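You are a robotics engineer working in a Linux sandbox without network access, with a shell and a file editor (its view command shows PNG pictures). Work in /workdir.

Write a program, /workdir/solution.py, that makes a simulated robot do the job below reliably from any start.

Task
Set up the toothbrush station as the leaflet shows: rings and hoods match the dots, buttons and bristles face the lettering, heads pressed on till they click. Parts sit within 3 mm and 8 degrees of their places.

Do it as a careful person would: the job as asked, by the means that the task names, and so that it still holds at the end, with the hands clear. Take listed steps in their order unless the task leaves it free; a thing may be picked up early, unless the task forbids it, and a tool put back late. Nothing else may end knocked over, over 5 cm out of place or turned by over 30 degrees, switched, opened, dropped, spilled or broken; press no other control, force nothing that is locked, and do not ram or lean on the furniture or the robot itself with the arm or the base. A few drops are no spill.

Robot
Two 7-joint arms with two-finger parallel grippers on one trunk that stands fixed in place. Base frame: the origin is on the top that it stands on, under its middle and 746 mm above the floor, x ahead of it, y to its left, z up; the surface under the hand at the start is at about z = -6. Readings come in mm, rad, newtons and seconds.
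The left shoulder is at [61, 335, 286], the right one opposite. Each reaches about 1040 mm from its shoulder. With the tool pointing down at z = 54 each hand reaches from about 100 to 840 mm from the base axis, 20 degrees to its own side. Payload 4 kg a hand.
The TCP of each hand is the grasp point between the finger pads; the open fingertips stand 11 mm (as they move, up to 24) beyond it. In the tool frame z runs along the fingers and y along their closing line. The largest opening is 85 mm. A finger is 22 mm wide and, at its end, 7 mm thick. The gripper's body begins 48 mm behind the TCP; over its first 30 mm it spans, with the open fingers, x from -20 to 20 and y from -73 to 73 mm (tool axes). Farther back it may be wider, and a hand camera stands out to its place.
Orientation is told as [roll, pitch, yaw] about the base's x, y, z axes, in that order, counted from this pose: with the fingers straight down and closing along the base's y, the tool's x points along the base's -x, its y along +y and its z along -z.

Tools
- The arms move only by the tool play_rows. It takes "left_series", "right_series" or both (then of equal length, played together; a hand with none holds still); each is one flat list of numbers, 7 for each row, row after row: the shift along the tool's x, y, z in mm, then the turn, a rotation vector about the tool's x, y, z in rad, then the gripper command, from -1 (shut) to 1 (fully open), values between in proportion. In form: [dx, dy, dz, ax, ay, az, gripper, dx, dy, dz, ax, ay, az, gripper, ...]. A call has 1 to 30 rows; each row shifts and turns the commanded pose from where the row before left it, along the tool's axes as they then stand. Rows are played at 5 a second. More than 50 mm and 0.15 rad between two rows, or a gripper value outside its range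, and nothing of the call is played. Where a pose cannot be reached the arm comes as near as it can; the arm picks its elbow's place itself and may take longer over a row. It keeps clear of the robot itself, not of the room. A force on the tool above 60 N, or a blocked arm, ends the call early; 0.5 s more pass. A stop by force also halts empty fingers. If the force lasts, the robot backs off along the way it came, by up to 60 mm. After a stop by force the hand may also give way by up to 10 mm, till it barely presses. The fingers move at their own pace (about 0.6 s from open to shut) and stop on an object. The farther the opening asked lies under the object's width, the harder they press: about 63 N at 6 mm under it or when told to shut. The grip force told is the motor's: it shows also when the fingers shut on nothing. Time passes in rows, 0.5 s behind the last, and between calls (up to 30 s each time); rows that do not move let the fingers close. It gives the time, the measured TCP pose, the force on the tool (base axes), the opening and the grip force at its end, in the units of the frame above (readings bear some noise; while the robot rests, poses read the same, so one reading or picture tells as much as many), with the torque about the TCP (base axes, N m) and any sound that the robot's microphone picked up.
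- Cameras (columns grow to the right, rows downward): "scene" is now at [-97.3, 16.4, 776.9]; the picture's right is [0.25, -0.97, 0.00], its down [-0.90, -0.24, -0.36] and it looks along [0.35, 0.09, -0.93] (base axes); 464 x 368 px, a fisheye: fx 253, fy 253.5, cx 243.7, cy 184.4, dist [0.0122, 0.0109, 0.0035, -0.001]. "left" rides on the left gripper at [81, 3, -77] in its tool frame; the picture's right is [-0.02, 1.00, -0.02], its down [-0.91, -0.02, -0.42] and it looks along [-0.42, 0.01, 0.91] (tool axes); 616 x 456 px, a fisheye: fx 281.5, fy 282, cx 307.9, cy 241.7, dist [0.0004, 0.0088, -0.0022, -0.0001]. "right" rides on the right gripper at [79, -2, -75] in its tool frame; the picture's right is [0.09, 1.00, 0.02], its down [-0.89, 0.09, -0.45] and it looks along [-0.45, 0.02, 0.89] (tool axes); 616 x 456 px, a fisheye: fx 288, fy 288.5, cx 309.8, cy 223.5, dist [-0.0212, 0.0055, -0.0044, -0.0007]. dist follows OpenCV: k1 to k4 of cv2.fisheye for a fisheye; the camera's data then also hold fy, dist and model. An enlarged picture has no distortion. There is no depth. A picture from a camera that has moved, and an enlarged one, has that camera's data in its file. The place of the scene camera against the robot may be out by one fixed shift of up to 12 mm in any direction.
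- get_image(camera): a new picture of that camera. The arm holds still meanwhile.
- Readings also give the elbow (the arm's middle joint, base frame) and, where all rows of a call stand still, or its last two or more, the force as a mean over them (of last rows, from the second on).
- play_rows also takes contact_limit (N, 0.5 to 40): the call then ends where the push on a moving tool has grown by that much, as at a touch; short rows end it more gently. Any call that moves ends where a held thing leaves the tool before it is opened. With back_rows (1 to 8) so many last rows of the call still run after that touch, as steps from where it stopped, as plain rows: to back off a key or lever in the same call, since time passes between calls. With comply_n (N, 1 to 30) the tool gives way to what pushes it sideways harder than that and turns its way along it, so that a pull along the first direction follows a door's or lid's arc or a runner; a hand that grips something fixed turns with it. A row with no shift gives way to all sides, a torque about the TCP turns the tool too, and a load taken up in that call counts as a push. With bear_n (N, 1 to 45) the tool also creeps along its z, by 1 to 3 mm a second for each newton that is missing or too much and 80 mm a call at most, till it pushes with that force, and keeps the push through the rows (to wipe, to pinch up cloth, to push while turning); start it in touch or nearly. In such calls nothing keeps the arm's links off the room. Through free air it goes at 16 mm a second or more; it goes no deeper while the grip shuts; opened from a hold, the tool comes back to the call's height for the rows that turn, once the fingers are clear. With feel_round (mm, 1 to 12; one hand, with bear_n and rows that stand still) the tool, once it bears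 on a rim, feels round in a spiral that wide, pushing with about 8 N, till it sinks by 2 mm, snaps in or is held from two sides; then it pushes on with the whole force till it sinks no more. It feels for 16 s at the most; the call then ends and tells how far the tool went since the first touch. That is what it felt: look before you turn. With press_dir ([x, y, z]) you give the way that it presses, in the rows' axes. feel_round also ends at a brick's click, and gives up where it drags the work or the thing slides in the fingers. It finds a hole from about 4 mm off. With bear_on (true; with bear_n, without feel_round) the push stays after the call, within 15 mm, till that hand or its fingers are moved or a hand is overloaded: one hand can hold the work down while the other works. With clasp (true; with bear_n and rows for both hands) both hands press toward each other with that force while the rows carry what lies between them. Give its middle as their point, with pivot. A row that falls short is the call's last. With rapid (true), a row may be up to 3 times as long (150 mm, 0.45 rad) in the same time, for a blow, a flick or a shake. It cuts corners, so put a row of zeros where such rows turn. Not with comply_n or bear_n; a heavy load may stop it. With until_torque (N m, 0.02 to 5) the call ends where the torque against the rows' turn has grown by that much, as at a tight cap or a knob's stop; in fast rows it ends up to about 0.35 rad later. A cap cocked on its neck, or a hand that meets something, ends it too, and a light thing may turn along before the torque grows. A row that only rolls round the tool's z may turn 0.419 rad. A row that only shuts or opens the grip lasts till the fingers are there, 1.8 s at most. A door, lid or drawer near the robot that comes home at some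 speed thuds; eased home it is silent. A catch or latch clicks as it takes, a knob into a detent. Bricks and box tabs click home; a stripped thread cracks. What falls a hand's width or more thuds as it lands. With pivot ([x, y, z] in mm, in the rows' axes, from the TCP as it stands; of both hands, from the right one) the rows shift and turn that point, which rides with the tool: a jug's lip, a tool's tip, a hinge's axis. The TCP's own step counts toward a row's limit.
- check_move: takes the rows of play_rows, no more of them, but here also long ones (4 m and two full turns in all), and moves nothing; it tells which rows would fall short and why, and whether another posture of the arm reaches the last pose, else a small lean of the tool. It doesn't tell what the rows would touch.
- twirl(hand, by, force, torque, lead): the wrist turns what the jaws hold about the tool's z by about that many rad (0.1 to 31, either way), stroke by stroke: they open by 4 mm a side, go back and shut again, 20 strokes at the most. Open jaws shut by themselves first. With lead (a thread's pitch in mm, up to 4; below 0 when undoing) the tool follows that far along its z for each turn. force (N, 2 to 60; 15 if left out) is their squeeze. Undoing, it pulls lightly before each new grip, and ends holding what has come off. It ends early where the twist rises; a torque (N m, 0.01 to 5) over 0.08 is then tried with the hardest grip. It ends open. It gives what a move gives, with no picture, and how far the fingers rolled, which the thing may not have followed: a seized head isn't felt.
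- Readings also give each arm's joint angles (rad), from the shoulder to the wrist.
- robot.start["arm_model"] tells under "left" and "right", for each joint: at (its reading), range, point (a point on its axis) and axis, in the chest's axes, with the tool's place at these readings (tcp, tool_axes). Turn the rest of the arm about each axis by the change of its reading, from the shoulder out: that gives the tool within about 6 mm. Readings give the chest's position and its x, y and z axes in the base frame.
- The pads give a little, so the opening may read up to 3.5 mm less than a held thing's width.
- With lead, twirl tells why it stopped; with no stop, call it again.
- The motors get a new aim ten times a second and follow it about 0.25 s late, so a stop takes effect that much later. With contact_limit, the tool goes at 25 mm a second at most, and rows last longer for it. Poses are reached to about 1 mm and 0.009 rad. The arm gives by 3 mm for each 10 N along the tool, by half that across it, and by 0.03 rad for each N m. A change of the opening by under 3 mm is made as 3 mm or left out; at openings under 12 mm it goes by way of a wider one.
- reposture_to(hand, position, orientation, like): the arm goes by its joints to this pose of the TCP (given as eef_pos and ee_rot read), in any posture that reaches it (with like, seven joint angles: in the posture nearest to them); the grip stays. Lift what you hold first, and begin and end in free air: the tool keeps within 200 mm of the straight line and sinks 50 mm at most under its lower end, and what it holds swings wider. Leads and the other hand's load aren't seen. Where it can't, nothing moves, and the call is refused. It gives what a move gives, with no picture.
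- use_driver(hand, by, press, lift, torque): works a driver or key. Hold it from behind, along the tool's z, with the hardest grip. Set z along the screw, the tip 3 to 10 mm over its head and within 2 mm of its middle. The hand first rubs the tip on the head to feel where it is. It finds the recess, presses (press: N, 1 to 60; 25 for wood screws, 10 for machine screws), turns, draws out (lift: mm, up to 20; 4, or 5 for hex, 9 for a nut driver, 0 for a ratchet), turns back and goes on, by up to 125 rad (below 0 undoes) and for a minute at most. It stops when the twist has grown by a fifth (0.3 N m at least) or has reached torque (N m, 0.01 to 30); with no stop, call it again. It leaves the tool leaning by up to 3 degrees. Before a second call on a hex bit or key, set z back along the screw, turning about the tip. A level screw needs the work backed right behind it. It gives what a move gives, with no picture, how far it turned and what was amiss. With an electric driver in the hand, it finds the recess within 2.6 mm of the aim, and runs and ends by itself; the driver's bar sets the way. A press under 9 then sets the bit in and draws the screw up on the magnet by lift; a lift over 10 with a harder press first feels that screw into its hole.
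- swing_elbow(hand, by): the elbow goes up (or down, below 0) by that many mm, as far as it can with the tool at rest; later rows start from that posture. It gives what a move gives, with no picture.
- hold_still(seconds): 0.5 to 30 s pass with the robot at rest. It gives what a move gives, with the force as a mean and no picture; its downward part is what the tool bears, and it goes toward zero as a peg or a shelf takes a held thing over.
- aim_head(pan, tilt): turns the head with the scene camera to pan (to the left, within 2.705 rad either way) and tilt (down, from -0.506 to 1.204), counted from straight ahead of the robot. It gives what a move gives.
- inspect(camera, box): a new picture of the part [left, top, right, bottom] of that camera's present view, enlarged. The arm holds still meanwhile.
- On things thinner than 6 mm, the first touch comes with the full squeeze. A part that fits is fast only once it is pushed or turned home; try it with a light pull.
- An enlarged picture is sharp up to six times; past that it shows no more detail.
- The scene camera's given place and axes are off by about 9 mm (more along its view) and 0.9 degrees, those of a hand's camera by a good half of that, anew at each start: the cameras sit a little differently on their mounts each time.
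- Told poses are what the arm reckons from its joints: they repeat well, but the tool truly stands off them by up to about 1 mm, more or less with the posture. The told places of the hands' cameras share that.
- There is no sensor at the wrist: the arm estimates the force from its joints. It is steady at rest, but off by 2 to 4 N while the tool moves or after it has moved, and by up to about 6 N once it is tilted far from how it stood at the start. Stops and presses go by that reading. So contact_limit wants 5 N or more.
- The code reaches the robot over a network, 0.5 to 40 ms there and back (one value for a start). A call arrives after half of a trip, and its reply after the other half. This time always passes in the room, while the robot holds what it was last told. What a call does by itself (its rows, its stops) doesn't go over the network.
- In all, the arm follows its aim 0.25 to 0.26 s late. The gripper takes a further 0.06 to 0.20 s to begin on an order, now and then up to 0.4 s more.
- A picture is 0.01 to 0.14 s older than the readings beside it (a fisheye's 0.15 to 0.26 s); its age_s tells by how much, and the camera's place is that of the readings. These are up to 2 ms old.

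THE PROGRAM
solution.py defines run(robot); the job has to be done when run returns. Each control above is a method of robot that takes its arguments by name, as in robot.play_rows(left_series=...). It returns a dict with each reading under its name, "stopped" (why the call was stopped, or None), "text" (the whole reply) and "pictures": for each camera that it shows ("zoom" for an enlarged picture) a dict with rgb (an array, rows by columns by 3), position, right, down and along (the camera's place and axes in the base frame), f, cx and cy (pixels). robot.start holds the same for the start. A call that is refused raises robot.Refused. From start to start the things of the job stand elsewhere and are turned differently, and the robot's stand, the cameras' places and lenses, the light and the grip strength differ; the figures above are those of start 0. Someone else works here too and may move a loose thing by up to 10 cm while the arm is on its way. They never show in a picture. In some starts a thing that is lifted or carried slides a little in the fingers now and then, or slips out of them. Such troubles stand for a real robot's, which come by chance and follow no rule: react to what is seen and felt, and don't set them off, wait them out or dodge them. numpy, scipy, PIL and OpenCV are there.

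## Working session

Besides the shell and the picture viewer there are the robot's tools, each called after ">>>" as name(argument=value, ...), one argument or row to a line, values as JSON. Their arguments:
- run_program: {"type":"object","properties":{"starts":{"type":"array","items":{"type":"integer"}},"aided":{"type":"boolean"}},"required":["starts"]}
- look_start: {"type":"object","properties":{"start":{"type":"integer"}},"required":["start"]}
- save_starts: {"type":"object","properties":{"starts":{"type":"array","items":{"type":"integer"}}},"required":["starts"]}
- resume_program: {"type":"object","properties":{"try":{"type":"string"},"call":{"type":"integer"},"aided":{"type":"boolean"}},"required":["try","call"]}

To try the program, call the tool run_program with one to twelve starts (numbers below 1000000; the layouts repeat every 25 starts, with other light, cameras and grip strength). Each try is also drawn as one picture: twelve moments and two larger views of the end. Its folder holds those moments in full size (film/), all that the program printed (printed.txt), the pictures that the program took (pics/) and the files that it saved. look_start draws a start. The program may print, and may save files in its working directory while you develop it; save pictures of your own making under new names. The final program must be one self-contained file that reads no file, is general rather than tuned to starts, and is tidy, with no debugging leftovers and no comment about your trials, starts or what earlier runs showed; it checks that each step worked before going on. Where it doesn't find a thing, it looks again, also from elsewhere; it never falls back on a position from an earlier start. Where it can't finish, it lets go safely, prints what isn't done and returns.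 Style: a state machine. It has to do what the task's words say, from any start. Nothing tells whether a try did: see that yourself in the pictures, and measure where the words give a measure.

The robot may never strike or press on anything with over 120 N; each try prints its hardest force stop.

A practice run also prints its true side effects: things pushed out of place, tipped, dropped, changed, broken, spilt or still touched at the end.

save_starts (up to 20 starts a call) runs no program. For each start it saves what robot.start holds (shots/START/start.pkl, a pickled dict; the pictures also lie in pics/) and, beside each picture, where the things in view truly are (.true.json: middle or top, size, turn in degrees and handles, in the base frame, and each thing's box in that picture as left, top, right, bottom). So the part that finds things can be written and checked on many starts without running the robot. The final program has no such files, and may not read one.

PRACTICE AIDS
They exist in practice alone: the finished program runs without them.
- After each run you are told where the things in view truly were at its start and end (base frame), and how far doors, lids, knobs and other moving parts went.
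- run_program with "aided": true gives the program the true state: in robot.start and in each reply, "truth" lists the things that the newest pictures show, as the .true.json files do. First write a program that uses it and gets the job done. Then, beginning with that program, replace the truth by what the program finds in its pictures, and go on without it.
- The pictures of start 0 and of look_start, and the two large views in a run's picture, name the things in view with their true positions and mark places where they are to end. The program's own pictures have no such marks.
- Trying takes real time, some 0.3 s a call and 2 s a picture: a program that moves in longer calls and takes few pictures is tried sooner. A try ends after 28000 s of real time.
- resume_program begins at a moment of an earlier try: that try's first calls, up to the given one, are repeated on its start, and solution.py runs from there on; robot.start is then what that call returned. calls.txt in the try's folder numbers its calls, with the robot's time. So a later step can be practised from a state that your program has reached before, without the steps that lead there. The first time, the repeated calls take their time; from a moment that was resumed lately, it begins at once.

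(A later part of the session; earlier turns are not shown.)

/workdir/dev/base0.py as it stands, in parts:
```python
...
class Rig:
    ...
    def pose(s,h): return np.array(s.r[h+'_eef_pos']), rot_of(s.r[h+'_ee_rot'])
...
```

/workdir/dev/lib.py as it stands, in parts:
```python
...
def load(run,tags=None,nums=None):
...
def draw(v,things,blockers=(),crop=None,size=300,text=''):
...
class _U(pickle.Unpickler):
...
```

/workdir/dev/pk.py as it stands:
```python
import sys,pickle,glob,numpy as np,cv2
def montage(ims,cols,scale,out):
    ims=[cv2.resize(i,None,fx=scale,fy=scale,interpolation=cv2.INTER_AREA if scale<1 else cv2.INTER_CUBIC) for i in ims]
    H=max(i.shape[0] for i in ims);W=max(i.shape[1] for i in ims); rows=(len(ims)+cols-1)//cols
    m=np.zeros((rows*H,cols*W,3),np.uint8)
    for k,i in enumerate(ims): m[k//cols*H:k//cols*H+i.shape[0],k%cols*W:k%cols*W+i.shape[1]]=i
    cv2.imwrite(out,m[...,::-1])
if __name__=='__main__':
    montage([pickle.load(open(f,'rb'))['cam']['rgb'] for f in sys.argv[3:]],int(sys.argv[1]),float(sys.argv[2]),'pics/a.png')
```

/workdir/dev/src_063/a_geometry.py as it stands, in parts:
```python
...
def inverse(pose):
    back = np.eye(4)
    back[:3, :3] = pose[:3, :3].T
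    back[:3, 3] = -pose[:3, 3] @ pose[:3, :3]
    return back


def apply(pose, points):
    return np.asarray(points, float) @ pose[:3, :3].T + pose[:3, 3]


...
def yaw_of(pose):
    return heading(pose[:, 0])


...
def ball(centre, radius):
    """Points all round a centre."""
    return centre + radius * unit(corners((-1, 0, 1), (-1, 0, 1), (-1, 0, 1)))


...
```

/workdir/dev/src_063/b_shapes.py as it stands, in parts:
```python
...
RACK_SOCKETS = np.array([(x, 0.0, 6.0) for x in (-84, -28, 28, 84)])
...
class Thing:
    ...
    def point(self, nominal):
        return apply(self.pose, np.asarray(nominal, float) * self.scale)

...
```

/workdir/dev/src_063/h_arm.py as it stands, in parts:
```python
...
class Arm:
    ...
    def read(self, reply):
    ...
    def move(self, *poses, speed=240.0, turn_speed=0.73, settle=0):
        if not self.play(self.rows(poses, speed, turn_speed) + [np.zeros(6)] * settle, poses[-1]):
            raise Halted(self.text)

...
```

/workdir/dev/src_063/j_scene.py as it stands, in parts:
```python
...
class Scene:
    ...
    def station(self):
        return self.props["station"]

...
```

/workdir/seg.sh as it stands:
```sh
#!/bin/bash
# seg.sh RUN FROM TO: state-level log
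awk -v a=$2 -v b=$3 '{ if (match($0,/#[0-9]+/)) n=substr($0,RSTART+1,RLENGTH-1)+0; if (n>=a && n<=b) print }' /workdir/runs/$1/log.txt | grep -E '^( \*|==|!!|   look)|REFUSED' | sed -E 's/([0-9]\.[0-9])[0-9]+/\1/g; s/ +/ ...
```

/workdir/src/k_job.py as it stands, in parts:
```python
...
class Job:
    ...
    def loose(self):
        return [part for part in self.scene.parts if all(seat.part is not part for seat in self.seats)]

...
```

>>> run_program(
  starts=[106,107,108,109,110,114],
)

```text
start 106: the program ran to its end; ended at 1273 s after 824 calls; force stops 0; side effects: none; picture: runs/063_start106/film.png
truly, at the start (base frame, mm): toothbrush handle middle [221.0, 325.0, 82.0], turned -79.0 degrees; red hood middle [126.0, -112.0, 14.0], turned 24.0 degrees; toothbrush handle middle [202.0, 275.0, 82.0], turned -103.0 degrees; yellow ring middle [370.0, -305.0, 4.0], turned 172.0 degrees; yellow hood middle [124.0, -232.0, 14.0], turned 63.0 degrees; toothbrush handle middle [182.0, 226.0, 82.0], turned -119.0 degrees; green ring middle [104.0, -60.0, 4.0], turned 80.0 degrees; green hood middle [236.0, -517.0, 14.0], turned -2.0 degrees; toothbrush handle middle [163.0, 176.0, 82.0], turned 12.0 degrees; blue ring middle [151.0, -278.0, 14.0], turned 43.0 degrees; blue hood middle [326.0, -388.0, 14.0], turned 70.0 degrees; rinsing beaker middle [386.0, 133.0, 37.0], turned -67.0 degrees; rinsing beaker middle [482.0, 334.0, 37.0], turned -174.0 degrees; floss tray middle [386.0, -81.0, 16.0], turned 95.0 degrees; sand timer middle [393.0, 218.0, 34.0], turned -68.0 degrees; brush head middle [265.0, -328.0, 47.0], turned -80.0 degrees
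truly, at the end (base frame, mm): toothbrush handle middle [317.0, -2.0, 88.0], turned -99.0 degrees; red ring middle [317.0, -2.0, 137.0], turned -106.0 degrees; red hood middle [313.0, -2.0, 204.0], turned 81.0 degrees; toothbrush handle middle [310.0, -50.0, 88.0], turned -100.0 degrees; yellow ring middle [310.0, -50.0, 137.0], turned -138.0 degrees; yellow hood middle [305.0, -49.0, 204.0], turned 81.0 degrees; toothbrush handle middle [302.0, -96.0, 88.0], turned -99.0 degrees; green ring middle [302.0, -96.0, 137.0], turned 117.0 degrees; green hood middle [298.0, -95.0, 204.0], turned 81.0 degrees; toothbrush handle middle [294.0, -143.0, 88.0], turned -100.0 degrees; blue ring middle [293.0, -143.0, 137.0], turned -17.0 degrees; blue hood middle [290.0, -142.0, 204.0], turned 81.0 degrees; rinsing beaker middle [258.0, -194.0, 48.0], turned -105.0 degrees; rinsing beaker middle [300.0, 58.0, 48.0], turned 134.0 degrees; floss tray middle [249.0, -36.0, 27.0], turned 81.0 degrees; sand timer middle [233.0, -130.0, 45.0], turned -123.0 degrees
The toothbrush station is set up.

start 107: the program ran to its end; ended at 2948 s after 1627 calls; force stops 0; side effects: none; picture: runs/063_start107/film.png
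truly, at the start (base frame, mm): toothbrush handle middle [207.0, 356.0, 77.0], turned -80.0 degrees; red ring middle [168.0, -504.0, -3.0], turned 94.0 degrees; red hood middle [486.0, -283.0, 7.0], turned -158.0 degrees; toothbrush handle middle [198.0, 302.0, 77.0], turned 130.0 degrees; yellow ring middle [364.0, -180.0, -3.0], turned 23.0 degrees; yellow hood middle [414.0, -296.0, 7.0], turned -5.0 degrees; toothbrush handle middle [190.0, 248.0, 77.0], turned 108.0 degrees; green ring middle [319.0, -581.0, -3.0], turned -65.0 degrees; green hood middle [473.0, -433.0, 7.0], turned -84.0 degrees; toothbrush handle middle [181.0, 194.0, 77.0], turned -114.0 degrees; blue ring middle [253.0, -509.0, -3.0], turned 107.0 degrees; blue hood middle [170.0, -377.0, 7.0], turned -11.0 degrees; rinsing beaker middle [342.0, 362.0, 31.0], turned -20.0 degrees; rinsing beaker middle [385.0, 283.0, 31.0], turned -42.0 degrees; floss tray middle [55.0, -156.0, 9.0], turned 32.0 degrees; sand timer middle [40.0, 124.0, 28.0], turned 94.0 degrees
truly, at the end (base frame, mm): toothbrush handle middle [223.0, 357.0, 78.0], turned -86.0 degrees; red ring middle [168.0, -504.0, -3.0], turned 94.0 degrees; red hood middle [486.0, -283.0, 7.0], turned -158.0 degrees; toothbrush handle middle [270.0, -24.0, 83.0], turned -84.0 degrees; yellow ring middle [270.0, -24.0, 133.0], turned 40.0 degrees; yellow hood middle [266.0, -24.0, 203.0], turned 92.0 degrees; toothbrush handle middle [272.0, -73.0, 83.0], turned -89.0 degrees; green ring middle [272.0, -74.0, 133.0], turned 48.0 degrees; green hood middle [268.0, -73.0, 203.0], turned 92.0 degrees; toothbrush handle middle [275.0, -121.0, 83.0], turned -88.0 degrees; blue ring middle [274.0, -121.0, 133.0], turned -103.0 degrees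; blue hood middle [270.0, -120.0, 203.0], turned -88.0 degrees; rinsing beaker middle [241.0, 82.0, 42.0], turned -78.0 degrees; rinsing beaker middle [249.0, -180.0, 42.0], turned -115.0 degrees; floss tray middle [207.0, -20.0, 21.0], turned 92.0 degrees; sand timer middle [210.0, -120.0, 39.0], turned 81.0 degrees
Not in place: handle, red ring, head, red hood

start 108: the program ran to its end; ended at 1616 s after 1006 calls; force stops 0; side effects: none; picture: runs/063_start108/film.png
truly, at the start (base frame, mm): toothbrush handle middle [314.0, 412.0, 76.0], turned 43.0 degrees; red ring middle [430.0, -170.0, -1.0], turned -17.0 degrees; red hood middle [153.0, -220.0, 9.0], turned -13.0 degrees; toothbrush handle middle [299.0, 362.0, 76.0], turned 169.0 degrees; yellow ring middle [210.0, -135.0, -1.0], turned -17.0 degrees; yellow hood middle [209.0, -476.0, 9.0], turned 161.0 degrees; toothbrush handle middle [285.0, 312.0, 76.0], turned 83.0 degrees; green ring middle [128.0, -389.0, -1.0], turned 160.0 degrees; green hood middle [389.0, -491.0, 9.0], turned -62.0 degrees; toothbrush handle middle [270.0, 261.0, 77.0], turned -3.0 degrees; blue ring middle [214.0, -337.0, -1.0], turned 73.0 degrees; blue hood middle [228.0, -390.0, 9.0], turned -16.0 degrees; rinsing beaker middle [144.0, 50.0, 32.0], turned 126.0 degrees; rinsing beaker middle [419.0, 311.0, 32.0], turned -179.0 degrees; floss tray middle [575.0, -340.0, 11.0], turned 164.0 degrees; sand timer middle [67.0, 225.0, 29.0], turned -105.0 degrees
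truly, at the end (base frame, mm): toothbrush handle middle [338.0, -38.0, 82.0], turned -86.0 degrees; red ring middle [330.0, 55.0, 130.0], turned -12.0 degrees; red hood middle [327.0, 56.0, 197.0], turned -85.0 degrees; toothbrush handle middle [343.0, -84.0, 82.0], turned -87.0 degrees; yellow ring middle [334.0, 10.0, 130.0], turned 0.0 degrees; yellow hood middle [330.0, 10.0, 197.0], turned -85.0 degrees; toothbrush handle middle [334.0, 10.0, 82.0], turned -86.0 degrees; green ring middle [338.0, -38.0, 130.0], turned 122.0 degrees; green hood middle [334.0, -38.0, 197.0], turned 94.0 degrees; toothbrush handle middle [331.0, 55.0, 82.0], turned -86.0 degrees; blue ring middle [343.0, -84.0, 130.0], turned -42.0 degrees; blue hood middle [339.0, -85.0, 197.0], turned -85.0 degrees; rinsing beaker middle [322.0, -142.0, 43.0], turned 117.0 degrees; rinsing beaker middle [301.0, 110.0, 43.0], turned 140.0 degrees; floss tray middle [275.0, 10.0, 22.0], turned -85.0 degrees; sand timer middle [281.0, -86.0, 40.0], turned 22.0 degrees
The toothbrush station is set up.

start 109: the program ran to its end; ended at 1164 s after 782 calls; force stops 0; side effects: none; picture: runs/063_start109/film.png
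truly, at the start (base frame, mm): toothbrush handle middle [217.0, 455.0, 78.0], turned -91.0 degrees; red ring middle [220.0, -255.0, -5.0], turned 44.0 degrees; red hood middle [261.0, -434.0, 15.0], turned -108.0 degrees; toothbrush handle middle [230.0, 400.0, 78.0], turned 76.0 degrees; yellow ring middle [207.0, -67.0, -5.0], turned -39.0 degrees; yellow hood middle [403.0, -425.0, 15.0], turned 171.0 degrees; toothbrush handle middle [244.0, 345.0, 78.0], turned -85.0 degrees; green ring middle [100.0, -223.0, -5.0], turned -64.0 degrees; green hood middle [155.0, -103.0, 6.0], turned -166.0 degrees; toothbrush handle middle [257.0, 290.0, 78.0], turned 6.0 degrees; blue ring middle [401.0, 49.0, -5.0], turned 167.0 degrees; blue hood middle [464.0, -401.0, 6.0], turned 40.0 degrees; rinsing beaker middle [384.0, 377.0, 30.0], turned -9.0 degrees; rinsing beaker middle [381.0, 303.0, 30.0], turned 152.0 degrees; floss tray middle [583.0, -283.0, 8.0], turned 145.0 degrees; sand timer middle [167.0, -4.0, 27.0], turned 154.0 degrees
truly, at the end (base frame, mm): toothbrush handle middle [329.0, 81.0, 84.0], turned -87.0 degrees; red ring middle [328.0, 81.0, 137.0], turned 169.0 degrees; red hood middle [324.0, 81.0, 208.0], turned -86.0 degrees; toothbrush handle middle [332.0, 30.0, 84.0], turned -87.0 degrees; yellow ring middle [331.0, 31.0, 137.0], turned -2.0 degrees; yellow hood middle [328.0, 30.0, 208.0], turned -86.0 degrees; toothbrush handle middle [335.0, -20.0, 84.0], turned -86.0 degrees; green ring middle [335.0, -20.0, 137.0], turned 180.0 degrees; green hood middle [330.0, -20.0, 209.0], turned -86.0 degrees; toothbrush handle middle [338.0, -70.0, 84.0], turned -87.0 degrees; blue ring middle [337.0, -70.0, 137.0], turned 125.0 degrees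; blue hood middle [333.0, -70.0, 208.0], turned 93.0 degrees; rinsing beaker middle [297.0, 139.0, 43.0], turned -65.0 degrees; rinsing beaker middle [313.0, -131.0, 43.0], turned 140.0 degrees; floss tray middle [267.0, 33.0, 20.0], turned -87.0 degrees; sand timer middle [272.0, -71.0, 39.0], turned 128.0 degrees
The toothbrush station is set up.

start 110: the program ran to its end; ended at 1360 s after 819 calls; force stops 0; side effects: none; picture: runs/063_start110/film.png
truly, at the start (base frame, mm): toothbrush handle middle [186.0, 301.0, 85.0], turned -118.0 degrees; red ring middle [453.0, -119.0, -1.0], turned 167.0 degrees; red hood middle [435.0, -411.0, 10.0], turned -40.0 degrees; toothbrush handle middle [189.0, 243.0, 85.0], turned -98.0 degrees; yellow ring middle [486.0, -411.0, -1.0], turned -61.0 degrees; yellow hood middle [235.0, -379.0, 10.0], turned 175.0 degrees; toothbrush handle middle [193.0, 184.0, 85.0], turned -164.0 degrees; green ring middle [432.0, -228.0, -1.0], turned 98.0 degrees; green hood middle [197.0, -54.0, 10.0], turned 149.0 degrees; toothbrush handle middle [196.0, 126.0, 85.0], turned -146.0 degrees; blue ring middle [646.0, -267.0, -1.0], turned -27.0 degrees; blue hood middle [227.0, -198.0, 10.0], turned 30.0 degrees; rinsing beaker middle [393.0, 287.0, 35.0], turned 75.0 degrees; rinsing beaker middle [566.0, 293.0, 35.0], turned 67.0 degrees; floss tray middle [498.0, -312.0, 12.0], turned -86.0 degrees; sand timer middle [258.0, 342.0, 32.0], turned 130.0 degrees
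truly, at the end (base frame, mm): toothbrush handle middle [368.0, 58.0, 91.0], turned -93.0 degrees; red ring middle [368.0, 57.0, 145.0], turned -180.0 degrees; red hood middle [435.0, -411.0, 10.0], turned -40.0 degrees; toothbrush handle middle [366.0, 5.0, 91.0], turned -93.0 degrees; yellow ring middle [366.0, 5.0, 145.0], turned 0.0 degrees; yellow hood middle [361.0, 5.0, 219.0], turned -91.0 degrees; toothbrush handle middle [365.0, -48.0, 91.0], turned -93.0 degrees; green ring middle [364.0, -48.0, 145.0], turned 129.0 degrees; green hood middle [360.0, -48.0, 219.0], turned 88.0 degrees; toothbrush handle middle [364.0, -100.0, 91.0], turned -92.0 degrees; blue ring middle [363.0, -100.0, 145.0], turned 17.0 degrees; blue hood middle [359.0, -100.0, 219.0], turned -91.0 degrees; rinsing beaker middle [335.0, -161.0, 48.0], turned 14.0 degrees; rinsing beaker middle [341.0, 119.0, 48.0], turned -40.0 degrees; floss tray middle [299.0, 12.0, 25.0], turned 89.0 degrees; sand timer middle [296.0, -95.0, 44.0], turned 69.0 degrees
Not in place: head, red hood

start 114: the program ran to its end; ended at 1511 s after 940 calls; force stops 0; side effects: none; picture: runs/063_start114/film.png
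truly, at the start (base frame, mm): toothbrush handle middle [258.0, 431.0, 80.0], turned -34.0 degrees; red ring middle [256.0, -403.0, 2.0], turned -67.0 degrees; red hood middle [423.0, -205.0, 22.0], turned 78.0 degrees; toothbrush handle middle [280.0, 382.0, 80.0], turned 0.0 degrees; yellow ring middle [225.0, -21.0, 2.0], turned 36.0 degrees; yellow hood middle [442.0, -67.0, 11.0], turned -123.0 degrees; toothbrush handle middle [303.0, 334.0, 80.0], turned 23.0 degrees; green ring middle [163.0, -261.0, 2.0], turned -104.0 degrees; green hood middle [409.0, 46.0, 11.0], turned -88.0 degrees; toothbrush handle middle [325.0, 285.0, 80.0], turned 18.0 degrees; blue ring middle [214.0, -98.0, 2.0], turned 93.0 degrees; blue hood middle [561.0, -167.0, 11.0], turned -73.0 degrees; rinsing beaker middle [355.0, 521.0, 35.0], turned -46.0 degrees; rinsing beaker middle [431.0, 342.0, 35.0], turned -160.0 degrees; floss tray middle [550.0, -269.0, 14.0], turned -109.0 degrees; sand timer middle [452.0, 450.0, 32.0], turned -109.0 degrees
truly, at the end (base frame, mm): toothbrush handle middle [342.0, 30.0, 86.0], turned -83.0 degrees; red ring middle [329.0, 125.0, 136.0], turned -40.0 degrees; red hood middle [325.0, 126.0, 204.0], turned 98.0 degrees; toothbrush handle middle [329.0, 126.0, 86.0], turned -83.0 degrees; yellow ring middle [337.0, 78.0, 136.0], turned 78.0 degrees; yellow hood middle [332.0, 76.0, 204.0], turned -81.0 degrees; toothbrush handle middle [337.0, 78.0, 86.0], turned -81.0 degrees; green ring middle [342.0, 30.0, 136.0], turned 160.0 degrees; green hood middle [338.0, 31.0, 204.0], turned 98.0 degrees; toothbrush handle middle [349.0, -17.0, 86.0], turned -83.0 degrees; blue ring middle [349.0, -17.0, 136.0], turned 114.0 degrees; blue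 hood middle [345.0, -17.0, 204.0], turned 98.0 degrees; rinsing beaker middle [294.0, 179.0, 46.0], turned -114.0 degrees; rinsing beaker middle [332.0, -77.0, 46.0], turned 148.0 degrees; floss tray middle [274.0, 74.0, 25.0], turned -82.0 degrees; sand timer middle [287.0, -22.0, 43.0], turned -176.0 degrees
The toothbrush station is set up.
```

```bash
cd /workdir; python rep.py 063 1500
```

```text
## 063_start106
== #367 handle WRENCH right cost 8 tilt 0 0 w 24 39 grasp [ -0 0 112] (164 175 4 | 8/0) cpu 1; DET#658 head r23; wall 1252 cpu 150
## 063_start107
insert>AIM#165; approach>SEARCH#374; missing handle None []; search>SURVEY#386; insert>AIM#601; found handle (450 -358 6 | -164/90); DET#1064 handle r34; approach>SEARCH#1068; found handle (474 -247 10 | -121/92); DET#1120 handle r44; approach>SEARCH#1122
SLIP lift#1356; found green hood (473 -432 -7 | 97/0); found handle (614 -214 8 | -171/87); choose>SEARCH#1415; found handle (372 -141 2 | -169/90); DET#1463 handle l55; approach>SEARCH#1470; found handle (446 -207 0 | 13/89); choose>SEARCH#1547; wall 2857 cpu 791
## 063_start108
SLIP carry#488; found handle (453 106 5 | -17/89); DET#532 handle l37
SLIP carry#772; found head (423 1 -5 | -91/0)
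SLIP carry#937; found red hood (224 -242 3 | 46/90); DET#955 red hood r27; wall 1527 cpu 238
## 063_start109
verify>INSPECT#595; approach>SEARCH#704; found green hood (131 -38 -9 | 13/0); wall 1156 cpu 144
## 063_start110
approach>SEARCH#596; found head (385 -257 3 | -70/92); choose>SEARCH#720; found head (385 -257 3 | -5/91); choose>SEARCH#735; found head (385 -257 5 | 79/91); wall 1367 cpu 285
## 063_start114
DET#131 green hood r9; verify>INSPECT#578
SLIP carry#617; found red ring (342 -294 16 | -97/90); DET#633 red ring r30; insert>AIM#670; verify>INSPECT#678x2
SLIP carry#791; found head (377 135 -3 | -81/0); wall 1432 cpu 193
```

```bash
cd /workdir && ./seg.sh 063_start107 255 390 210 | grep -v "^ \* track.*True" | head -50; cat src/j_scene.py | sed -n '1,44p;84,270p'
```

```text
#258  * track handle True [0.1 0.3 0.0] 0.0° [0.8 0.9] 
#260  * track handle True [ 0.3 -0.3 0.0] -0.0° [0.8 0.9] 
#267 #268  * rack (194.8 275.3 -7.9 | 80.8° lean 0.0°) 
#272 #273  * rack (194.4 275.5 -7.9 | 80.8° lean 0.0°) 
#277 #278  * rack (194.4 275.4 -7.9 | 80.6° lean 0.0°) 
#284 #288 #292 #296 #300 #304 #308  * rack (194.5 275.6 -7.9 | 80.7° lean 0.0°) 
 * examine [('(189.4 248.3 -2.0 | 82.1° lean 0.0°)', '')] rack (194.5 275.6 -7.9 | 80.7° lean 0.0°)
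== #308 handle TWIST left cost 16.8 tilt 0.5 0.5 w 23.2 37 grasp [ 0. -6.2 137.1] (198.6 302.4 -2.0 | 130.5° lean 0.0°) cpu 0.3
#312  * track handle True [-0.9 0.0 -0.0] 7.9° [0.9 0.8] 
#314  * track handle True [-0.3 -0.7 -0.0] 0.2° [0.9 0.8] 
#321 #322  * rack (193.6 276.2 -7.9 | 80.2° lean 0.0°) 
#326 #327  * rack (193.2 275.5 -7.9 | 79.7° lean 0.0°) 
#331 #332  * rack (193.1 275.0 -7.9 | 79.7° lean 0.0°) 
#336 #337  * rack (192.9 275.4 -7.9 | 79.6° lean 0.0°) 
#341 #342  * rack (192.8 275.3 -7.9 | 79.5° lean 0.0°) 
#348 #352 #356 #360 #364 #368  * rack (193.5 274.9 -7.9 | 79.5° lean 0.0°) 
 * examine [('(198.5 302.3 -2.0 | 80.7° lean 0.0°)', '')] rack (193.5 274.9 -7.9 | 79.5° lean 0.0°)
== #368 handle TWIST left cost 14.2 tilt 0.8 0.8 w 24.6 32 grasp [ -0. 9.2 124.9] (208.0 355.4 -2.0 | -81.7° lean 0.0°) cpu 0.3
#372  * track handle False [0. 0. 0.] 0.0° [0.3 0.9] 
#374  * track handle False [0. 0. 0.] 0.0° [0.4 0.8] 
!! approach -> SEARCH #374 handle ['handle']
#378 #382 #386 !! missing handle None []
!! search -> SURVEY #386 handle []
# ---------------------------------------------------------------- what is where

TOP_HALVES = (670, 450)
LEAFLET_STAIRS = (0, 4, 10, 19, 31, 46, 64, 86, 108, 130, 153)  # the steps that stand in for its slope
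TRUNK = [lathe("foot", (-10, 50), (45, 50)), Solid("block", corners((-80, 50), (-35, 35), (45, 112))),
         Solid("mast", corners((-100, 25), (-25, 25), (112, 800)))]


class Scene:
    """The parts, and the props among which they stand: station, leaflet, board and rack."""

    def __init__(self, station, shoulders):
        self.robot = TRUNK + [lathe("arm", (-300, 55), (55, 55)).moved(shift(shoulder)) for shoulder in shoulders]
        self.props = {"station": station}
        self.parts = []
        self.vacated = []  # the places where parts have been missed
        self.walls = []
        self.lay_top(station.pose @ shift(Y * 60))

    @property
    def station(self):
        return self.props["station"]

    @property
    def table(self):
        """The height of the table's top."""
        return self.station.pose[2, 3]

    def lay_top(self, pose):
        """Takes the table's top to lie at a pose, with the area to search on it and walls at its back and its left."""
        x, y = TOP_HALVES
        self.area = area_round(apply(pose, [X * x, X * -x, Y * y, Y * -y]), 0)
        self.top, *self.walls[:] = (Prism(apply(pose, corners(xs, ys, [800]))) for xs, ys in (
            ((-x, x), (-y, y)), ((-x, 2 * x), (y, 2 * y)), ((-x, -2 * x), (-2 * y, y))))

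    def things(self, *but):
        return [thing for thing in (*self.props.values(), *self.parts) if thing not in but]

    def blockers(self, thing, *but):
        """The solids that may hide some of a thing."""
        near = [other for other in self.things(thing, *but) if other.top > thing.bottom + 1
                and norm(other.middle - thing.middle) < 2 * other.shape.radius + thing.shape.radius + 60]
        return self.robot + [solid for other in near for solid in other.solids()]

                    tops[Prism(apply(thing.pose, rim), 1.5).beside(points) < 0] -= 21 * thing.scale
                heights = np.maximum(heights, tops)
        return heights

    def find_top(self, views):
        """The table's top is the rectangle of the commonest tint round the station."""
        step, area = 10.0, area_round(self.station.middle[None], 900)
        plane = grid(*(np.arange(low, high, step) for low, high in area.T), self.table)
        tints = np.array([(tone_of(sample(view.rgb, view.project(plane))) - view.camera.white)[..., :2] for view in views])
        shares = np.array([view.shows(plane) for view in views], float)
        shares /= shares.sum(0) + 0.1
        near = norm(plane - self.station.middle) < 480
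        counts, (edges, _) = np.histogramdd(tints[:, near].reshape(-1, 2), 200, [(-1, 1)] * 2, weights=shares[:, near].ravel())
        own = edges[list(np.unravel_index(cv2.GaussianBlur(counts, None, 4).argmax(), counts.shape))]
        votes = np.float32((ramp(norm(tints - own), 0.14, 0.02) * shares).sum(0))
        turns = [standing(self.station.middle, yaw) @ shift(-self.station.middle)
                 for yaw in yaw_of(self.station.pose) + np.arange(-0.3, 0.3, 0.01)]
        scores = np.array([cv2.blur(sample(votes, (apply(turned, plane)[..., :2] - area[0]) / step),
                                    [round(2 * half / step) for half in TOP_HALVES]) for turned in turns])
        which, *cell = np.unravel_index((scores * (norm(plane - self.station.middle) < 130)).argmax(), scores.shape)
        self.lay_top(turns[which] @ shift(plane[tuple(cell)] - (X + Y) * step / 2))

    def find_leaflet(self, views):
        """The leaflet stands behind the station and faces about the same way."""
        model = spun(resting(Thing("leaflet", 1.0, np.eye(4)), -Z), yaw_of(self.station.pose) - 0.55)
        guesses = [model.at(shift(place) @ model.pose) for place in self.station.point(corners((-270, -90, 90, 270), (240, 400), [0]))]
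        rough, standout = max((close_in(guess, best_views(guess, views, 12), period=1.3) for guess in guesses),
                              key=lambda found: found[1])
        if standout > 0.35:
            views = best_views(rough, views, 12)
            sizes = [rough.grown(share).at(rough.pose @ shift(X * share * end))
                     for share in (0, -0.04, 0.04, -0.08, 0.08, -0.12, 0.12) for end in (-210, 210)]
            self.props["leaflet"] = max((fit(size, views, (5, 5, 0, 0, 0, 0.05), reach=6) for size in sizes),
                                        key=lambda leaflet: agreement(leaflet, views)[0])

    def find_board(self, views):
        """The board is the wooden rectangle of about its size."""
        step, size = 2.0, np.ptp(SHAPES["board"].points, axis=0)
        wood = (coverage("wood", views, self.area, step, [self.table + size[2]]) > 0.4).astype(np.uint8)
        for operation, cells in ((cv2.MORPH_OPEN, 3), (cv2.MORPH_CLOSE, 21), (cv2.MORPH_OPEN, 41)):
            wood = cv2.morphologyEx(wood, operation, cv2.getStructuringElement(cv2.MORPH_ELLIPSE, (cells, cells)))
        for border in cv2.findContours(wood, cv2.RETR_EXTERNAL, cv2.CHAIN_APPROX_NONE)[0]:
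            centre, sides, angle = cv2.minAreaRect(border)
            scale = np.r_[max(sides) * step, min(sides) * step, size[2]] / size
            if np.abs(scale - 1).max() < 0.25:
                yaw = np.radians(angle) + QUARTER * (sides[0] < sides[1])
                self.props["board"] = Thing("board", scale, standing((*(self.area[0] + step * np.array(centre)), self.table), yaw))

    def find_rack(self, handle, views):
        """Finds the rack round a handle that stands in it.

        If it has turned about that handle, so have the others; if it stands elsewhere, they have to be found anew."""
        foot, old = handle.pose[:3, 3], self.rack_of(handle)
        model = Thing("rack", self.station.scale, np.eye(4))
        sockets = [apply(inverse(old.pose), foot)] if old else model.point(RACK_SOCKETS[:2])
        yaws = yaw_of(old.pose) + np.arange(-1, 1, 0.05) if old else np.arange(0, 2 * np.pi, 0.05)
        guesses = [model.at(at_height(standing(foot, yaw) @ shift(-socket), self.table)) for socket in sockets for yaw in yaws]
        views = best_views(handle, views, 6, self.robot)
        standouts = np.array([contrast(guess, views, np.zeros((1, 3)), 4)[0] for guess in guesses])
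        if standouts.max() > 0.25:
            rack = fit(guesses[standouts.argmax()], views, (2, 2, 0, 0, 0, 0.03), self.blockers(handle, old) + handle.solids())
            for part in [part for part in self.parts if part is not handle and self.rack_of(part)]:
                if old:
                    part.pose = rack.pose @ inverse(old.pose) @ part.pose
                else:
                    self.parts.remove(part)
            self.props["rack"] = rack

    def floors(self, model, area):
        """Where a part may rest: (height, area, test of a place) for the table and the top of each prop."""
        tops = {kind: Prism(prop.points()) for kind, prop in self.props.items()}
        yield self.table, area, lambda place: all(top.beside(place) > -8 for top in tops.values())
        if model.kind == "handle" and lean_of(model.pose) < 0.1:
            yield self.table + RACK_SOCKETS[0, 2] * model.scale, area, lambda place: tops["station"].beside(place) > 0
        for kind in tops.keys() - {"leaflet"}:
            within = np.clip(area_round(self.props[kind].points(), 25), *area)
            if np.ptp(within, axis=0).min() > 20:
                yield tops[kind].top, within, lambda place, top=tops[kind]: top.beside(place) < 10

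    def flat_guesses(self, model, count, views, area, sides):
        """Where a part may lie on one of these sides."""
        for side in sides:
            model = resting(model, side)
            period = 2 * np.pi / (SYMMETRY[model.kind] if side[2] else 1)
            for z, within, bears in self.floors(model, area):
                things = (model.at(shift(place + Z * z) @ model.pose) for place in blobs(model, views, within, z) if bears(place))
                for thing in itertools.islice(itertools.filterfalse(self.taken, things), count + 6):
                    thing, standout = close_in(thing, best_views(thing, views, 5, self.robot), self.blockers(thing), period)
                    if standout > 0.15:
                        yield thing

    def appraise(self, thing, views, spread):
        """A guess fitted to the views, and how well they bear it out. Each earlier miss at its place counts against it."""
        views, blockers = best_views(thing, views, 5, self.robot), self.blockers(thing)
        thing = fit(thing, views, spread, blockers, reach=2 * spread[2] + 1.5)
        edges, standout = agreement(thing, views, blockers)[0], contrast(thing, views, np.zeros((1, 3)), 1.2, blockers)[0]
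        if thing.kind == "tray":
            standout *= 0.7 + 0.1 * thing.pose[2, 2]
        return Rated(edges + standout / 2 - 0.1 * max(self.misses_at(thing) - 1, 0), thing)

    def rate(self, guesses, views, spread):
        """Appraises guesses. The best one, if it leaves doubt, is nudged about for a better fit."""
        rated = [self.appraise(guess, views, spread) for guess in guesses if not self.taken(guess)]
        for nudge in SCATTER[1:, :6] * spread if rated else ():
            rating, thing = max(rated, key=lambda entry: entry.rating)
            if 0.4 < rating < 1:
                change = shift(thing.middle + nudge[:3] * thing.shape.radius / 25) @ turn(nudge[3:] / 3) @ shift(-thing.middle)
                rated.append(self.appraise(thing.at(change @ thing.pose), views, spread))
        return rated

    def misses_at(self, thing):
        return sum(norm(thing.middle - spot) < 12 for spot in self.vacated)

    def adopt(self, rated, count, least, views):
        """Adds up to count of the best rated things to the parts, and returns them."""
        found = []
        for rating, thing in sorted(rated, key=lambda entry: -entry.rating):
            if len(found) < count and rating > least and not self.taken(thing):
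                thing.pose = oriented(thing, best_views(thing, views, 10, self.robot), self.blockers(thing)).pose
                found.append(thing)
                self.parts.append(thing)
        return found

    def leads(self, rated):
        """The best of the rated things, at two places at most, that are worth a closer look."""
        things = []
        for rating, thing in sorted(rated, key=lambda entry: -entry.rating):
            if rating > 0.5 and all(norm(thing.middle - other.middle) > 80 for other in things) and not self.taken(thing):
                things.append(thing)
        return things[:2]

    def free_poses(self, part, sides):
        """Poses of a part resting on these sides, at a few places on the table with room round them."""
        plane = grid(np.arange(150, 500, 20), np.arange(-460, 400, 20), self.table)
        room = np.min([-self.top.beside(plane) - 50]
                      + [prism.beside(plane) - min(prism.top, 300) / 6 for prism in self.prisms(part)], 0)
        rests = [resting(part, side).pose for side in sides]
        return [standing(plane[index], yaw) @ rest for index in peaks(room, 5, 25, 5) for rest in rests
                for yaw in np.arange(0, 6.2 / (SYMMETRY[part.kind] if abs(rest[2, 2]) > 0.9 else 1), np.pi / 6)]

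    def taken(self, thing):
        """Whether a thing's place is off the table, or filled by a known part, a prop or the robot."""
        solids = self.robot + [solid for part in self.parts for solid in part.solids()]
        return (self.top.beside(thing.middle) > -20 or any(norm(part.middle - thing.middle) < 13 for part in self.parts)
                or self.relief(thing.middle[None], self.props.get("leaflet"), *self.parts)[0] > thing.middle[2]
                or any(solid.holds(thing.middle, 3) for solid in solids))

    def rack_of(self, part):
        """The rack, if this part stands in it."""
        rack = self.props.get("rack")
        return rack if rack and Prism(rack.points()).gap(part.point([(0, 0, 5)])) < 0 else None

    def rack_rose(self, views, handle, rise):
        """Whether views show that the rack came along with a handle that was raised so far."""
        rack, foot = self.props["rack"], handle.pose[:3, 3]
        ends = rack.point([(-112, 0, 0), (112, 0, 0)])
        hinge = ends[norm(ends - foot).argmax()]
        tipped = shift(hinge) @ turn(np.cross(foot - hinge, Z) * rise / norm(foot - hinge) ** 2) @ shift(-hinge)
        blockers = self.blockers(rack) + [solid for view in views for solid in view.screens]
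        guesses = [close_in(rack.at(change @ rack.pose), views, blockers)[0] for change in (np.eye(4), tipped, shift(Z * rise))]
        seen = best_fit([rack, *guesses], views, (2, 2, 1, 0.02, 0.01, 0.03), blockers, shift(foot))
        return (apply(seen.pose @ inverse(rack.pose), foot) - foot)[2] > rise / 2

    def in_sight(self, thing, view):
        """The share of a thing's contour that other things leave open to a view."""
        return len(contour(thing, view, self.blockers(thing)).points) / (len(contour(thing, view).points) + 1)

    def track(self, thing, views, spread):
        """Fits a thing anew if the last view that can show it has it about there. Returns False if it hasn't."""
        views = [view for view in views if self.in_sight(thing, view) > 0.3]
        if not views:
            return True
        blockers = self.blockers(thing)
        found = best_fit([thing, close_in(thing, views, blockers)[0]], views, spread, blockers)
        edges, paint = agreement(found, views[-1:], blockers)
        there = edges > (0.5 if paint > 0.15 else 0.8)
        if there:
            thing.pose = found.pose
        return there

    def gone(self, thing, view):
        """Whether a view shows a thing's place clearly, and empty."""
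        if view.shows(thing.points()).mean() < 0.9 or self.in_sight(thing, view) < 0.7:
            return False
        blockers = self.blockers(thing)
        edges, paint = agreement(fit(thing, [view], ON_SUPPORT, blockers), [view], blockers)
        return edges + paint / 2 < 0.35
```

```bash
cd /workdir/dev && cat > t75.py <<'E'
exec(open('lib.py').read())
j=_U(open('../runs/063_start107/job0368_APPROACH.pkl','rb')).load(); sc=j.scene
H=[p for p in sc.parts if p.kind=='handle']; p=j.move.part
print([h.pose[:3,3] for h in H], sc.props['rack'].point(RACK_SOCKETS))
ims=[]
for v in load('063_start107',nums=[360,368,372,374,378,382,386]):
    ims.append(draw(v,[p,sc.props['rack']],crop=ball(p.middle,95),size=290,text=f'{v.number}'))
ims.append(ims[0]*0)
cv2.imwrite('/tmp/a.png',np.vstack([np.hstack(ims[:4]),np.hstack(ims[4:8])])[...,::-1])
E
python t75.py; grep -E "^   #(369|37[0-7]) " ../runs/063_start107/log.txt | cut -c1-180
```

```text
[array([187.72, 247.64,  -2.04]), array([198.48, 302.26,  -2.04]), array([207.98, 355.4 ,  -1.96]), array([178.44, 194.55,  -1.85])] [[178.51 194.41  -2.01]
 [188.47 248.05  -2.01]
 [198.44 301.7   -2.01]
 [208.41 355.34  -2.01]]
   #369 573.2 play 1  l [231.7, 404.0, 329.4] [0.005, -0.148, -0.969] F [-0.6, -0.3, -0.5] Tz 0.06 o 32.4 0.0 q [-0.6, -0.3, 0.0, 2.0, -0.1, 1.4, -1.5]   
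   #370 578.2 repo 0  l [217.2, 357.3, 329.9] [-0.005, -0.799, -2.997] F [-1.2, -2.9, 1.4] Tz -0.39 o 32.4 0.0 q [-0.2, 0.2, -0.0, 1.8, 0.0, 1.9, 0.0]   
   #371 579.7 play 5  l [217.3, 357.3, 198.5] [-0.005, -0.799, -2.997] F [-0.5, -2.7, 0.5] Tz -0.33 o 32.4 0.2 q [-0.2, 0.5, -0.0, 2.0, 0.0, 1.5, 0.0]   
   #373 581.0 play 3  l [217.4, 357.3, 184.6] [-0.005, -0.799, -2.995] F [-0.6, -2.0, 2.3] Tz -0.08 o 32.4 0.1 q [-0.2, 0.5, -0.0, 2.0, 0.0, 1.4, 0.0]   
   #375 582.5 play 4  l [217.3, 356.6, 330.6] [-0.003, -0.793, -2.997] F [-1.0, -3.9, 1.2] Tz -0.65 o 32.4 0.0 q [-0.2, 0.2, -0.0, 1.8, 0.0, 1.9, 0.0]   
   #376 591.2 repo 0  l [182.6, 269.6, 329.8] [0.002, 0.099, -0.061] F [-1.0, -1.2, 0.2] Tz 0.0 o 32.4 0.1 q [0.4, -0.4, 0.0, 2.1, -0.0, 1.5, 2.8]   
   #377 592.8 play 3  l [183.0, 269.3, 293.8] [0.003, 0.103, -0.061] F [-1.1, -1.4, 0.8] Tz 0.12 o 84.8 0.0 q [0.4, -0.3, 0.0, 2.2, -0.0, 1.4, 2.8]   
```

View /tmp/a.png

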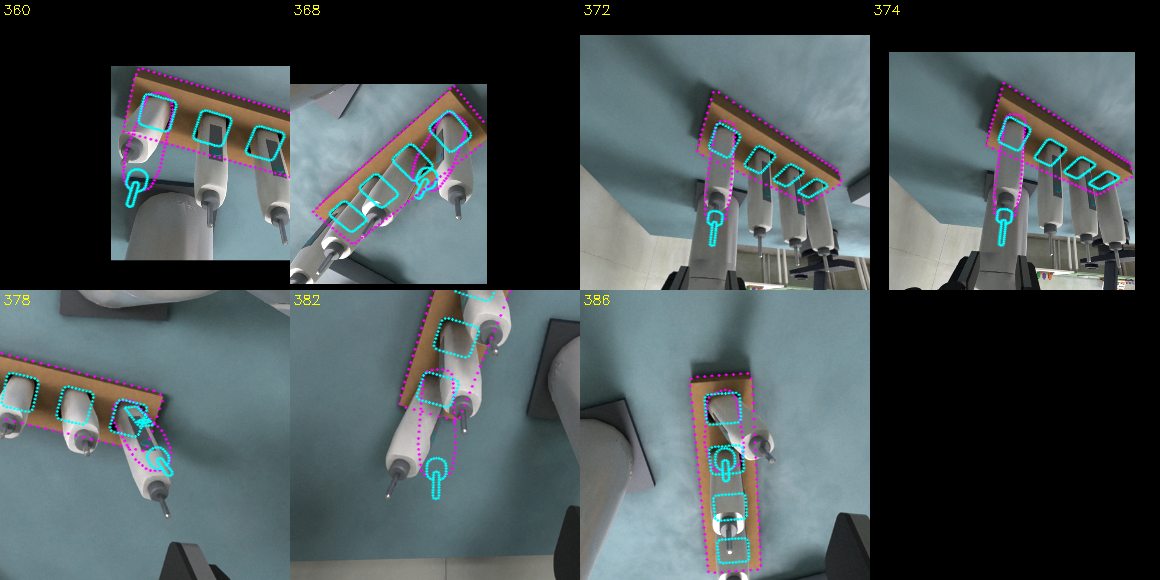

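```bash
cd /workdir && ./seg.sh 063_start110 585 615 200; ./seg.sh 063_start110 715 760 200 | grep -v "inspect"; cd dev; ls ../runs/063_start110/job07[2-5]* | xargs -n1 basename | tr '\n' ' '; cat > t76.py <<'E'
exec(open('lib.py').read())
j=_U(open('../runs/063_start110/job0720_CHOOSE.pkl','rb')).load(); sc=j.scene
p=[p for p in j.loose() if p.kind=='head'][0]
for k,v in sc.props.items(): print(k,v.pose[:3,3],np.degrees(yaw_of(v.pose)))
print(p.pose, apply(inverse(sc.station.pose),p.point([(0,0,0),(0,0,75)])))
ims=[]
for v in load('063_start110',nums=range(721,736)):
    ims.append(draw(v,[p],crop=ball(p.middle,85),size=300,text=f'{v.number}'))
cv2.imwrite('/tmp/a.png',np.hstack(ims[:4])[...,::-1])
E
python t76.py
```

```text
#585  * track red ring True [ 0.3 0.1 -0.0] 0.0° [0.9 0.9] 
#588 #592  * inspect blue ring OK [-1.1 0.0 0. ] 0.0° lean 0.0° [0.8 0.8] 
 * inspect green ring OK [-0.9 -0.1 0. ] 0.0° lean 0.0° [0.8 0.9] 
 * inspect yellow ring OK [-1.0 -0.1 0. ] 0.0° lean 0.0° [0.8 0.9] 
 * inspect red ring OK [-0.8 -0.4 0. ] -0.0° lean 0.0° [0.9 0.9] 
== #592 head right cost 7.9 tilt 0.0 0.0 w 12.0 26 grasp [-0. 0. 78.8] (400.0 -297.8 4.9 | -94.7° lean 0.0°) cpu 0.4
#596 !! approach -> SEARCH #596 head ['head']
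#599 #603 #607 #611 !! found head (385.5 -257.8 3.8 | -70.7° lean 92.1°) 
== #611 head right cost 8.1 tilt 0.0 0.0 w 12.0 26 grasp [-0. 0. 78.8] (365.4 -357.2 4.9 | -81.6° lean 0.0°) cpu 0.7
#615  * track head True [ 0.5 0.2 -0.0] 0.7° [0.8 0.5 ] 
!! choose -> SEARCH #720 None ['head']
#724 #728 #732 #735 !! found head (385.8 -257.9 3.7 | -5.3° lean 91.4°) 
!! choose -> SEARCH #735 None ['head']
#739 #743 #747 #750 !! found head (385.6 -257.9 5.5 | 79.8° lean 91.9°) 
== #750 blue hood left cost 9.1 tilt 0.0 0.0 w 23.4 37 grasp [ 0. 0. 30.7] (226.9 -198.1 -5.0 | 29.3° lean 0.0°) cpu 20.5
#755  * track blue hood True [-0.0 -0.1 -0. ] 2.7° [0.8 0.6 ] 
#757  * track blue hood True [ 0.0 -0.0 0.0] -0.2° [0.8 0.7] 
job0720_CHOOSE.pkl job0720_SEARCH.pkl job0735_CHOOSE.pkl job0735_SEARCH.pkl job0750_APPROACH.pkl job0750_CHOOSE.pkl station [336.62 -20.43  -5.14] -91.26460751337925
leaflet [500.86  20.42  -5.14] -81.52134487747513
board [ 337.31 -384.3    -5.14] 78.2317123413086
rack [192.76 213.25  -5.14] 91.67096589658004
[[   0.03   -0.09   -1.    385.47]
 [  -0.08   -0.99    0.09 -257.85]
 [  -1.      0.08   -0.04    3.75]
 [   0.      0.      0.      1.  ]] [[236.28  54.08   8.9 ]
 [230.81 -23.72   6.06]]
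```

View /tmp/a.png

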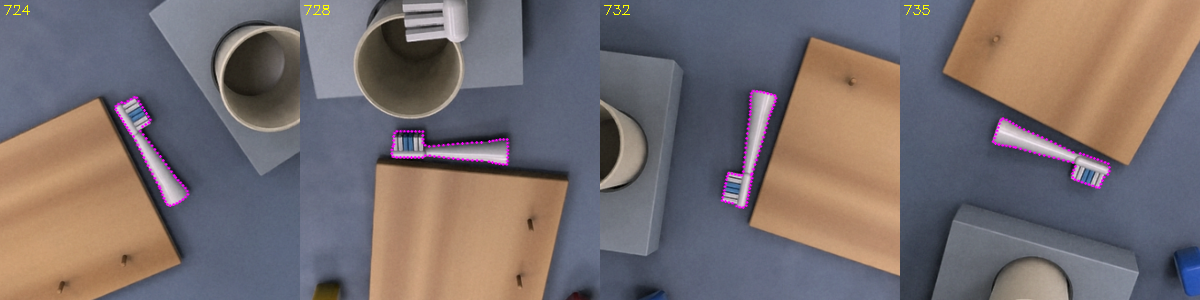

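```bash
cd /workdir && grep -n -A7 '"head":\|"timer":' src/b_shapes.py | head -50; grep -n "RACK_SOCKETS\|^SIDES\|^ON_SUPPORT\|^NEARBY\|^ANY_WAY\|^IN_SEAT" -A1 src/[a-f]*.py | head -40; sed -n '/^def oriented/,/^def /p;/^def best_fit/,/^def /p' src/e_fit.py src/f_find.py; cat dev/t50.py
```

```text
88:SYMMETRY = {"timer": 24, "beaker": 24, "ring": 24, "tray": 2, "hood": 2, "rack": 2, "board": 2,
89:            "handle": 1, "head": 1, "station": 1, "leaflet": 1}
90-RACK_SOCKETS = np.array([(x, 0.0, 6.0) for x in (-84, -28, 28, 84)])
91-
92-SHAPES = {
93:    "timer": Shape([lathe("pink", (0, 11), (1, 12), (13, 12), (13.7, 11.3)),
94-                    lathe("pink", (58.3, 11.3), (59, 12), (71, 12), (72, 11)),
95-                    lathe("pink", (13.7, 8), (24, 8), (36, 1)), lathe("pink", (36, 1), (48, 8), (58.3, 8))],
96-                   [(outline(72, 11), Z)]),
97-    "tray": Shape([loft("black", (34, 53, 13.8, 6.4), (34.1, 53, 13.8, 6.4)),
98-                   loft("steel", (0, 53, 14.5, 7), (34, 55, 15.8, 8.3))]),
99-    "beaker": Shape([lathe("cream", (0, 21.7), (2, 23.2), (78, 27.1))], [(outline(78, 25.1), Z)]),
100-    "handle": Shape([Solid("white", squircle(0, 11.5, 13), squircle(2, 13.2, 14.6), squircle(104, 13.2, 14.6),
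--
106:    "head": Shape([lathe("white", (0, 8.4), (4, 8.4), (14, 6.5)),
107-                   lathe("white", (14, 6.5), (31, 5.4), (52, 3), (56, 2.8)),
108-                   loft("white", (55, 4.8, 2.2, 1.3), (56, 5.7, 3.1, 2.3), (76.3, 5.7, 3.1, 2.3), (77.3, 4.8, 2.2, 1.3)),
109-                   Solid("white", corners((-4.8, 4.8), (-12.4, -2.6), (57, 75.7)))]),
110-    "hood": Shape([loft("own", (0, 9.3, 10.9, 3.6), (27.2, 9.2, 10.8, 3.7), (29, 7.4, 9.1, 2))],
111-                  [(outline(0, 7, 8.8, 1.5), -Z)]),
112-    "station": Shape([loft("grey", (0, 170, 62, 3), (STATION_TOP, 170, 62, 3))],
113-                     [(outline(z, DOT_RADIUS, at=(x, y)), Z) for x, y, z in DOTS]
src/b_shapes.py:90:RACK_SOCKETS = np.array([(x, 0.0, 6.0) for x in (-84, -28, 28, 84)])
src/b_shapes.py-91-
--
src/b_shapes.py:116:                  [(outline(24.5, 15.7, 17.2, 5, at=at), Z) for at in RACK_SOCKETS]),
src/b_shapes.py-117-    "board": Shape([loft("wood", (0, 110, 75, 1), (10, 110, 75, 1))]),
--
src/e_fit.py:7:ON_SUPPORT = (2, 2, 0.3, 0, 0, 0.2)
src/e_fit.py:8:NEARBY = (2, 2, 0.3, 0.004, 0.004, 0.15)
src/e_fit.py-9-IN_HAND = (1.5, 1, 0.5, 0.02, 0.03, 0.03)
src/e_fit.py:10:IN_SEAT = (1.5, 1.5, 1.5, 0.02, 0.02, 0.1)
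src/e_fit.py:11:ANY_WAY = (2, 2, 2, 0.08, 0.08, 0.1)
src/e_fit.py-12-STATION_PLAY = (1.5, 1.5, 0.3, 0, 0, 0.002)
--
src/f_find.py:4:SIDES = {"timer": (X,), "beaker": (X, Z), "ring": (X,), "tray": (X, Y, Z), "hood": (X, Y, Z),
src/f_find.py-5-         "handle": (X, -X, Y, -Y), "head": (X, -X, Y, -Y)}
def best_fit(guesses, views, spread, blockers=(), frame=None):
    """Fits each guess. Returns the one that the views bear out best with least change, the first if in doubt."""
    found = [fit(guess, views, spread, blockers, frame) for guess in guesses]
    scores = np.array([agreement(thing, views, blockers) for thing in found]) @ (1, 0.3)
    scores -= [0.02 * norm(thing.middle - guess.middle) for thing, guess in zip(found, guesses)]
    scores[0] += 0.04
    return found[scores.argmax()]
# ---------------------------------------------------------------- finding things

# The sides, other than the foot, on which a part can lie.
SIDES = {"timer": (X,), "beaker": (X, Z), "ring": (X,), "tray": (X, Y, Z), "hood": (X, Y, Z),
         "handle": (X, -X, Y, -Y), "head": (X, -X, Y, -Y)}

# The faces round a head's brush: x and y on each, where it looks, and how much a band there speaks for the pose.
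HEAD_FACES = (((-3.2, 0, 3.2), [-12], -Y, 1), ((-3, 0, 3), [3.1], Y, -1),
              ([4.5], (-5, -8, -11), X, 1), ([-4.5], (-5, -8, -11), -X, 1),
              ([5.7], (-1, 1.5), X, -0.5), ([-5.7], (-1, 1.5), -X, -0.5))


def resting(thing, down):
def oriented(thing, views, blockers=()):
    """Of the ways round that give about the same contour, the one that the views bear out."""
    if thing.kind == "handle":
        twists = [turn(Z * angle) for angle in np.arange(12) * np.pi / 6]
        views = [aligned(view, thing, (1.5, 1.5, 1, 0, 0, 0), blockers) for view in views]
    elif thing.kind == "hood":
        twists = [turn(X * flip) @ turn(Z * angle) for flip in (0, np.pi) for angle in (0, QUARTER)]
    elif thing.kind == "head" and lean_of(thing.pose) < 0.3:
        twists = [standing(Y * y, angle) @ shift(Y * -y) for y in (-2.6, 2) for angle in np.arange(6) * np.pi / 3]
    elif thing.kind == "head":
        twists = rolls(thing)
    elif thing.kind == "tray" and lean_of(thing.pose) > 0.5:
        twists = [turn(X * QUARTER * quarters) for quarters in range(4)]
    else:
        return thing
    middle = shift(thing.shape.middle)
    options = []
    for twist in twists:
        option = thing.at(thing.pose @ middle @ twist @ inverse(middle))
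        option.pose = shift(Z * (thing.bottom - option.bottom)) @ option.pose
        options.append(fit(option, views, ON_SUPPORT, blockers))
    evidence = {"handle": shade, "hood": shade, "head": banding}.get(thing.kind, lambda *_: 0)
    return max(options, key=lambda option: 4 * agreement(option, views, blockers)[0] + 0.1 * (option is options[0])
               + evidence(option, views, blockers))
from lib import *
import lib
last={}
for d in sorted(glob.glob('/workdir/runs/0*_start*')):
    r=d.split('/')[-1]; js=sorted(glob.glob(d+'/job*APPROACH.pkl'))
    if js and int(js[0].split('job')[-1][:4])<250 and glob.glob(d+'/v00[01]*.pkl'): last[int(r.split('start')[1])%25]=(r,int(js[0].split('job')[-1][:4]))
if __name__=='__main__':
  for k in sorted(last):
    r,n=last[k]; j=job(r,n); s=j.scene; st=s.station.pose
    I=inverse(st)
    def rel(t): 
        if t is None: return '-'
        P=I@t.pose; return '(%4.0f %4.0f %4.0f)'%(*P[:2,3],np.degrees(yaw_of(P)))
    V=load(r,['SURVEY'],range(n)); s.find_top(V)
    c=apply(I,np.r_[s.top.centre,0]); ang=wrap(heading(s.top.axes[:,0])-yaw_of(st),QUARTER)
    print(k,r,'station (%4.0f %4.0f %4.0f)'%(*st[:2,3],np.degrees(yaw_of(st))),'in station frame: robot (%4.0f %4.0f)'%tuple(I[:2,3]),'top (%4.0f %4.0f %3.0f)'%(*c[:2],np.degrees(ang)),'leaf',rel(s.props.get('leaflet')),'rack',rel(s.props.get('rack')),'board',rel(s.props.get('board')))
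```

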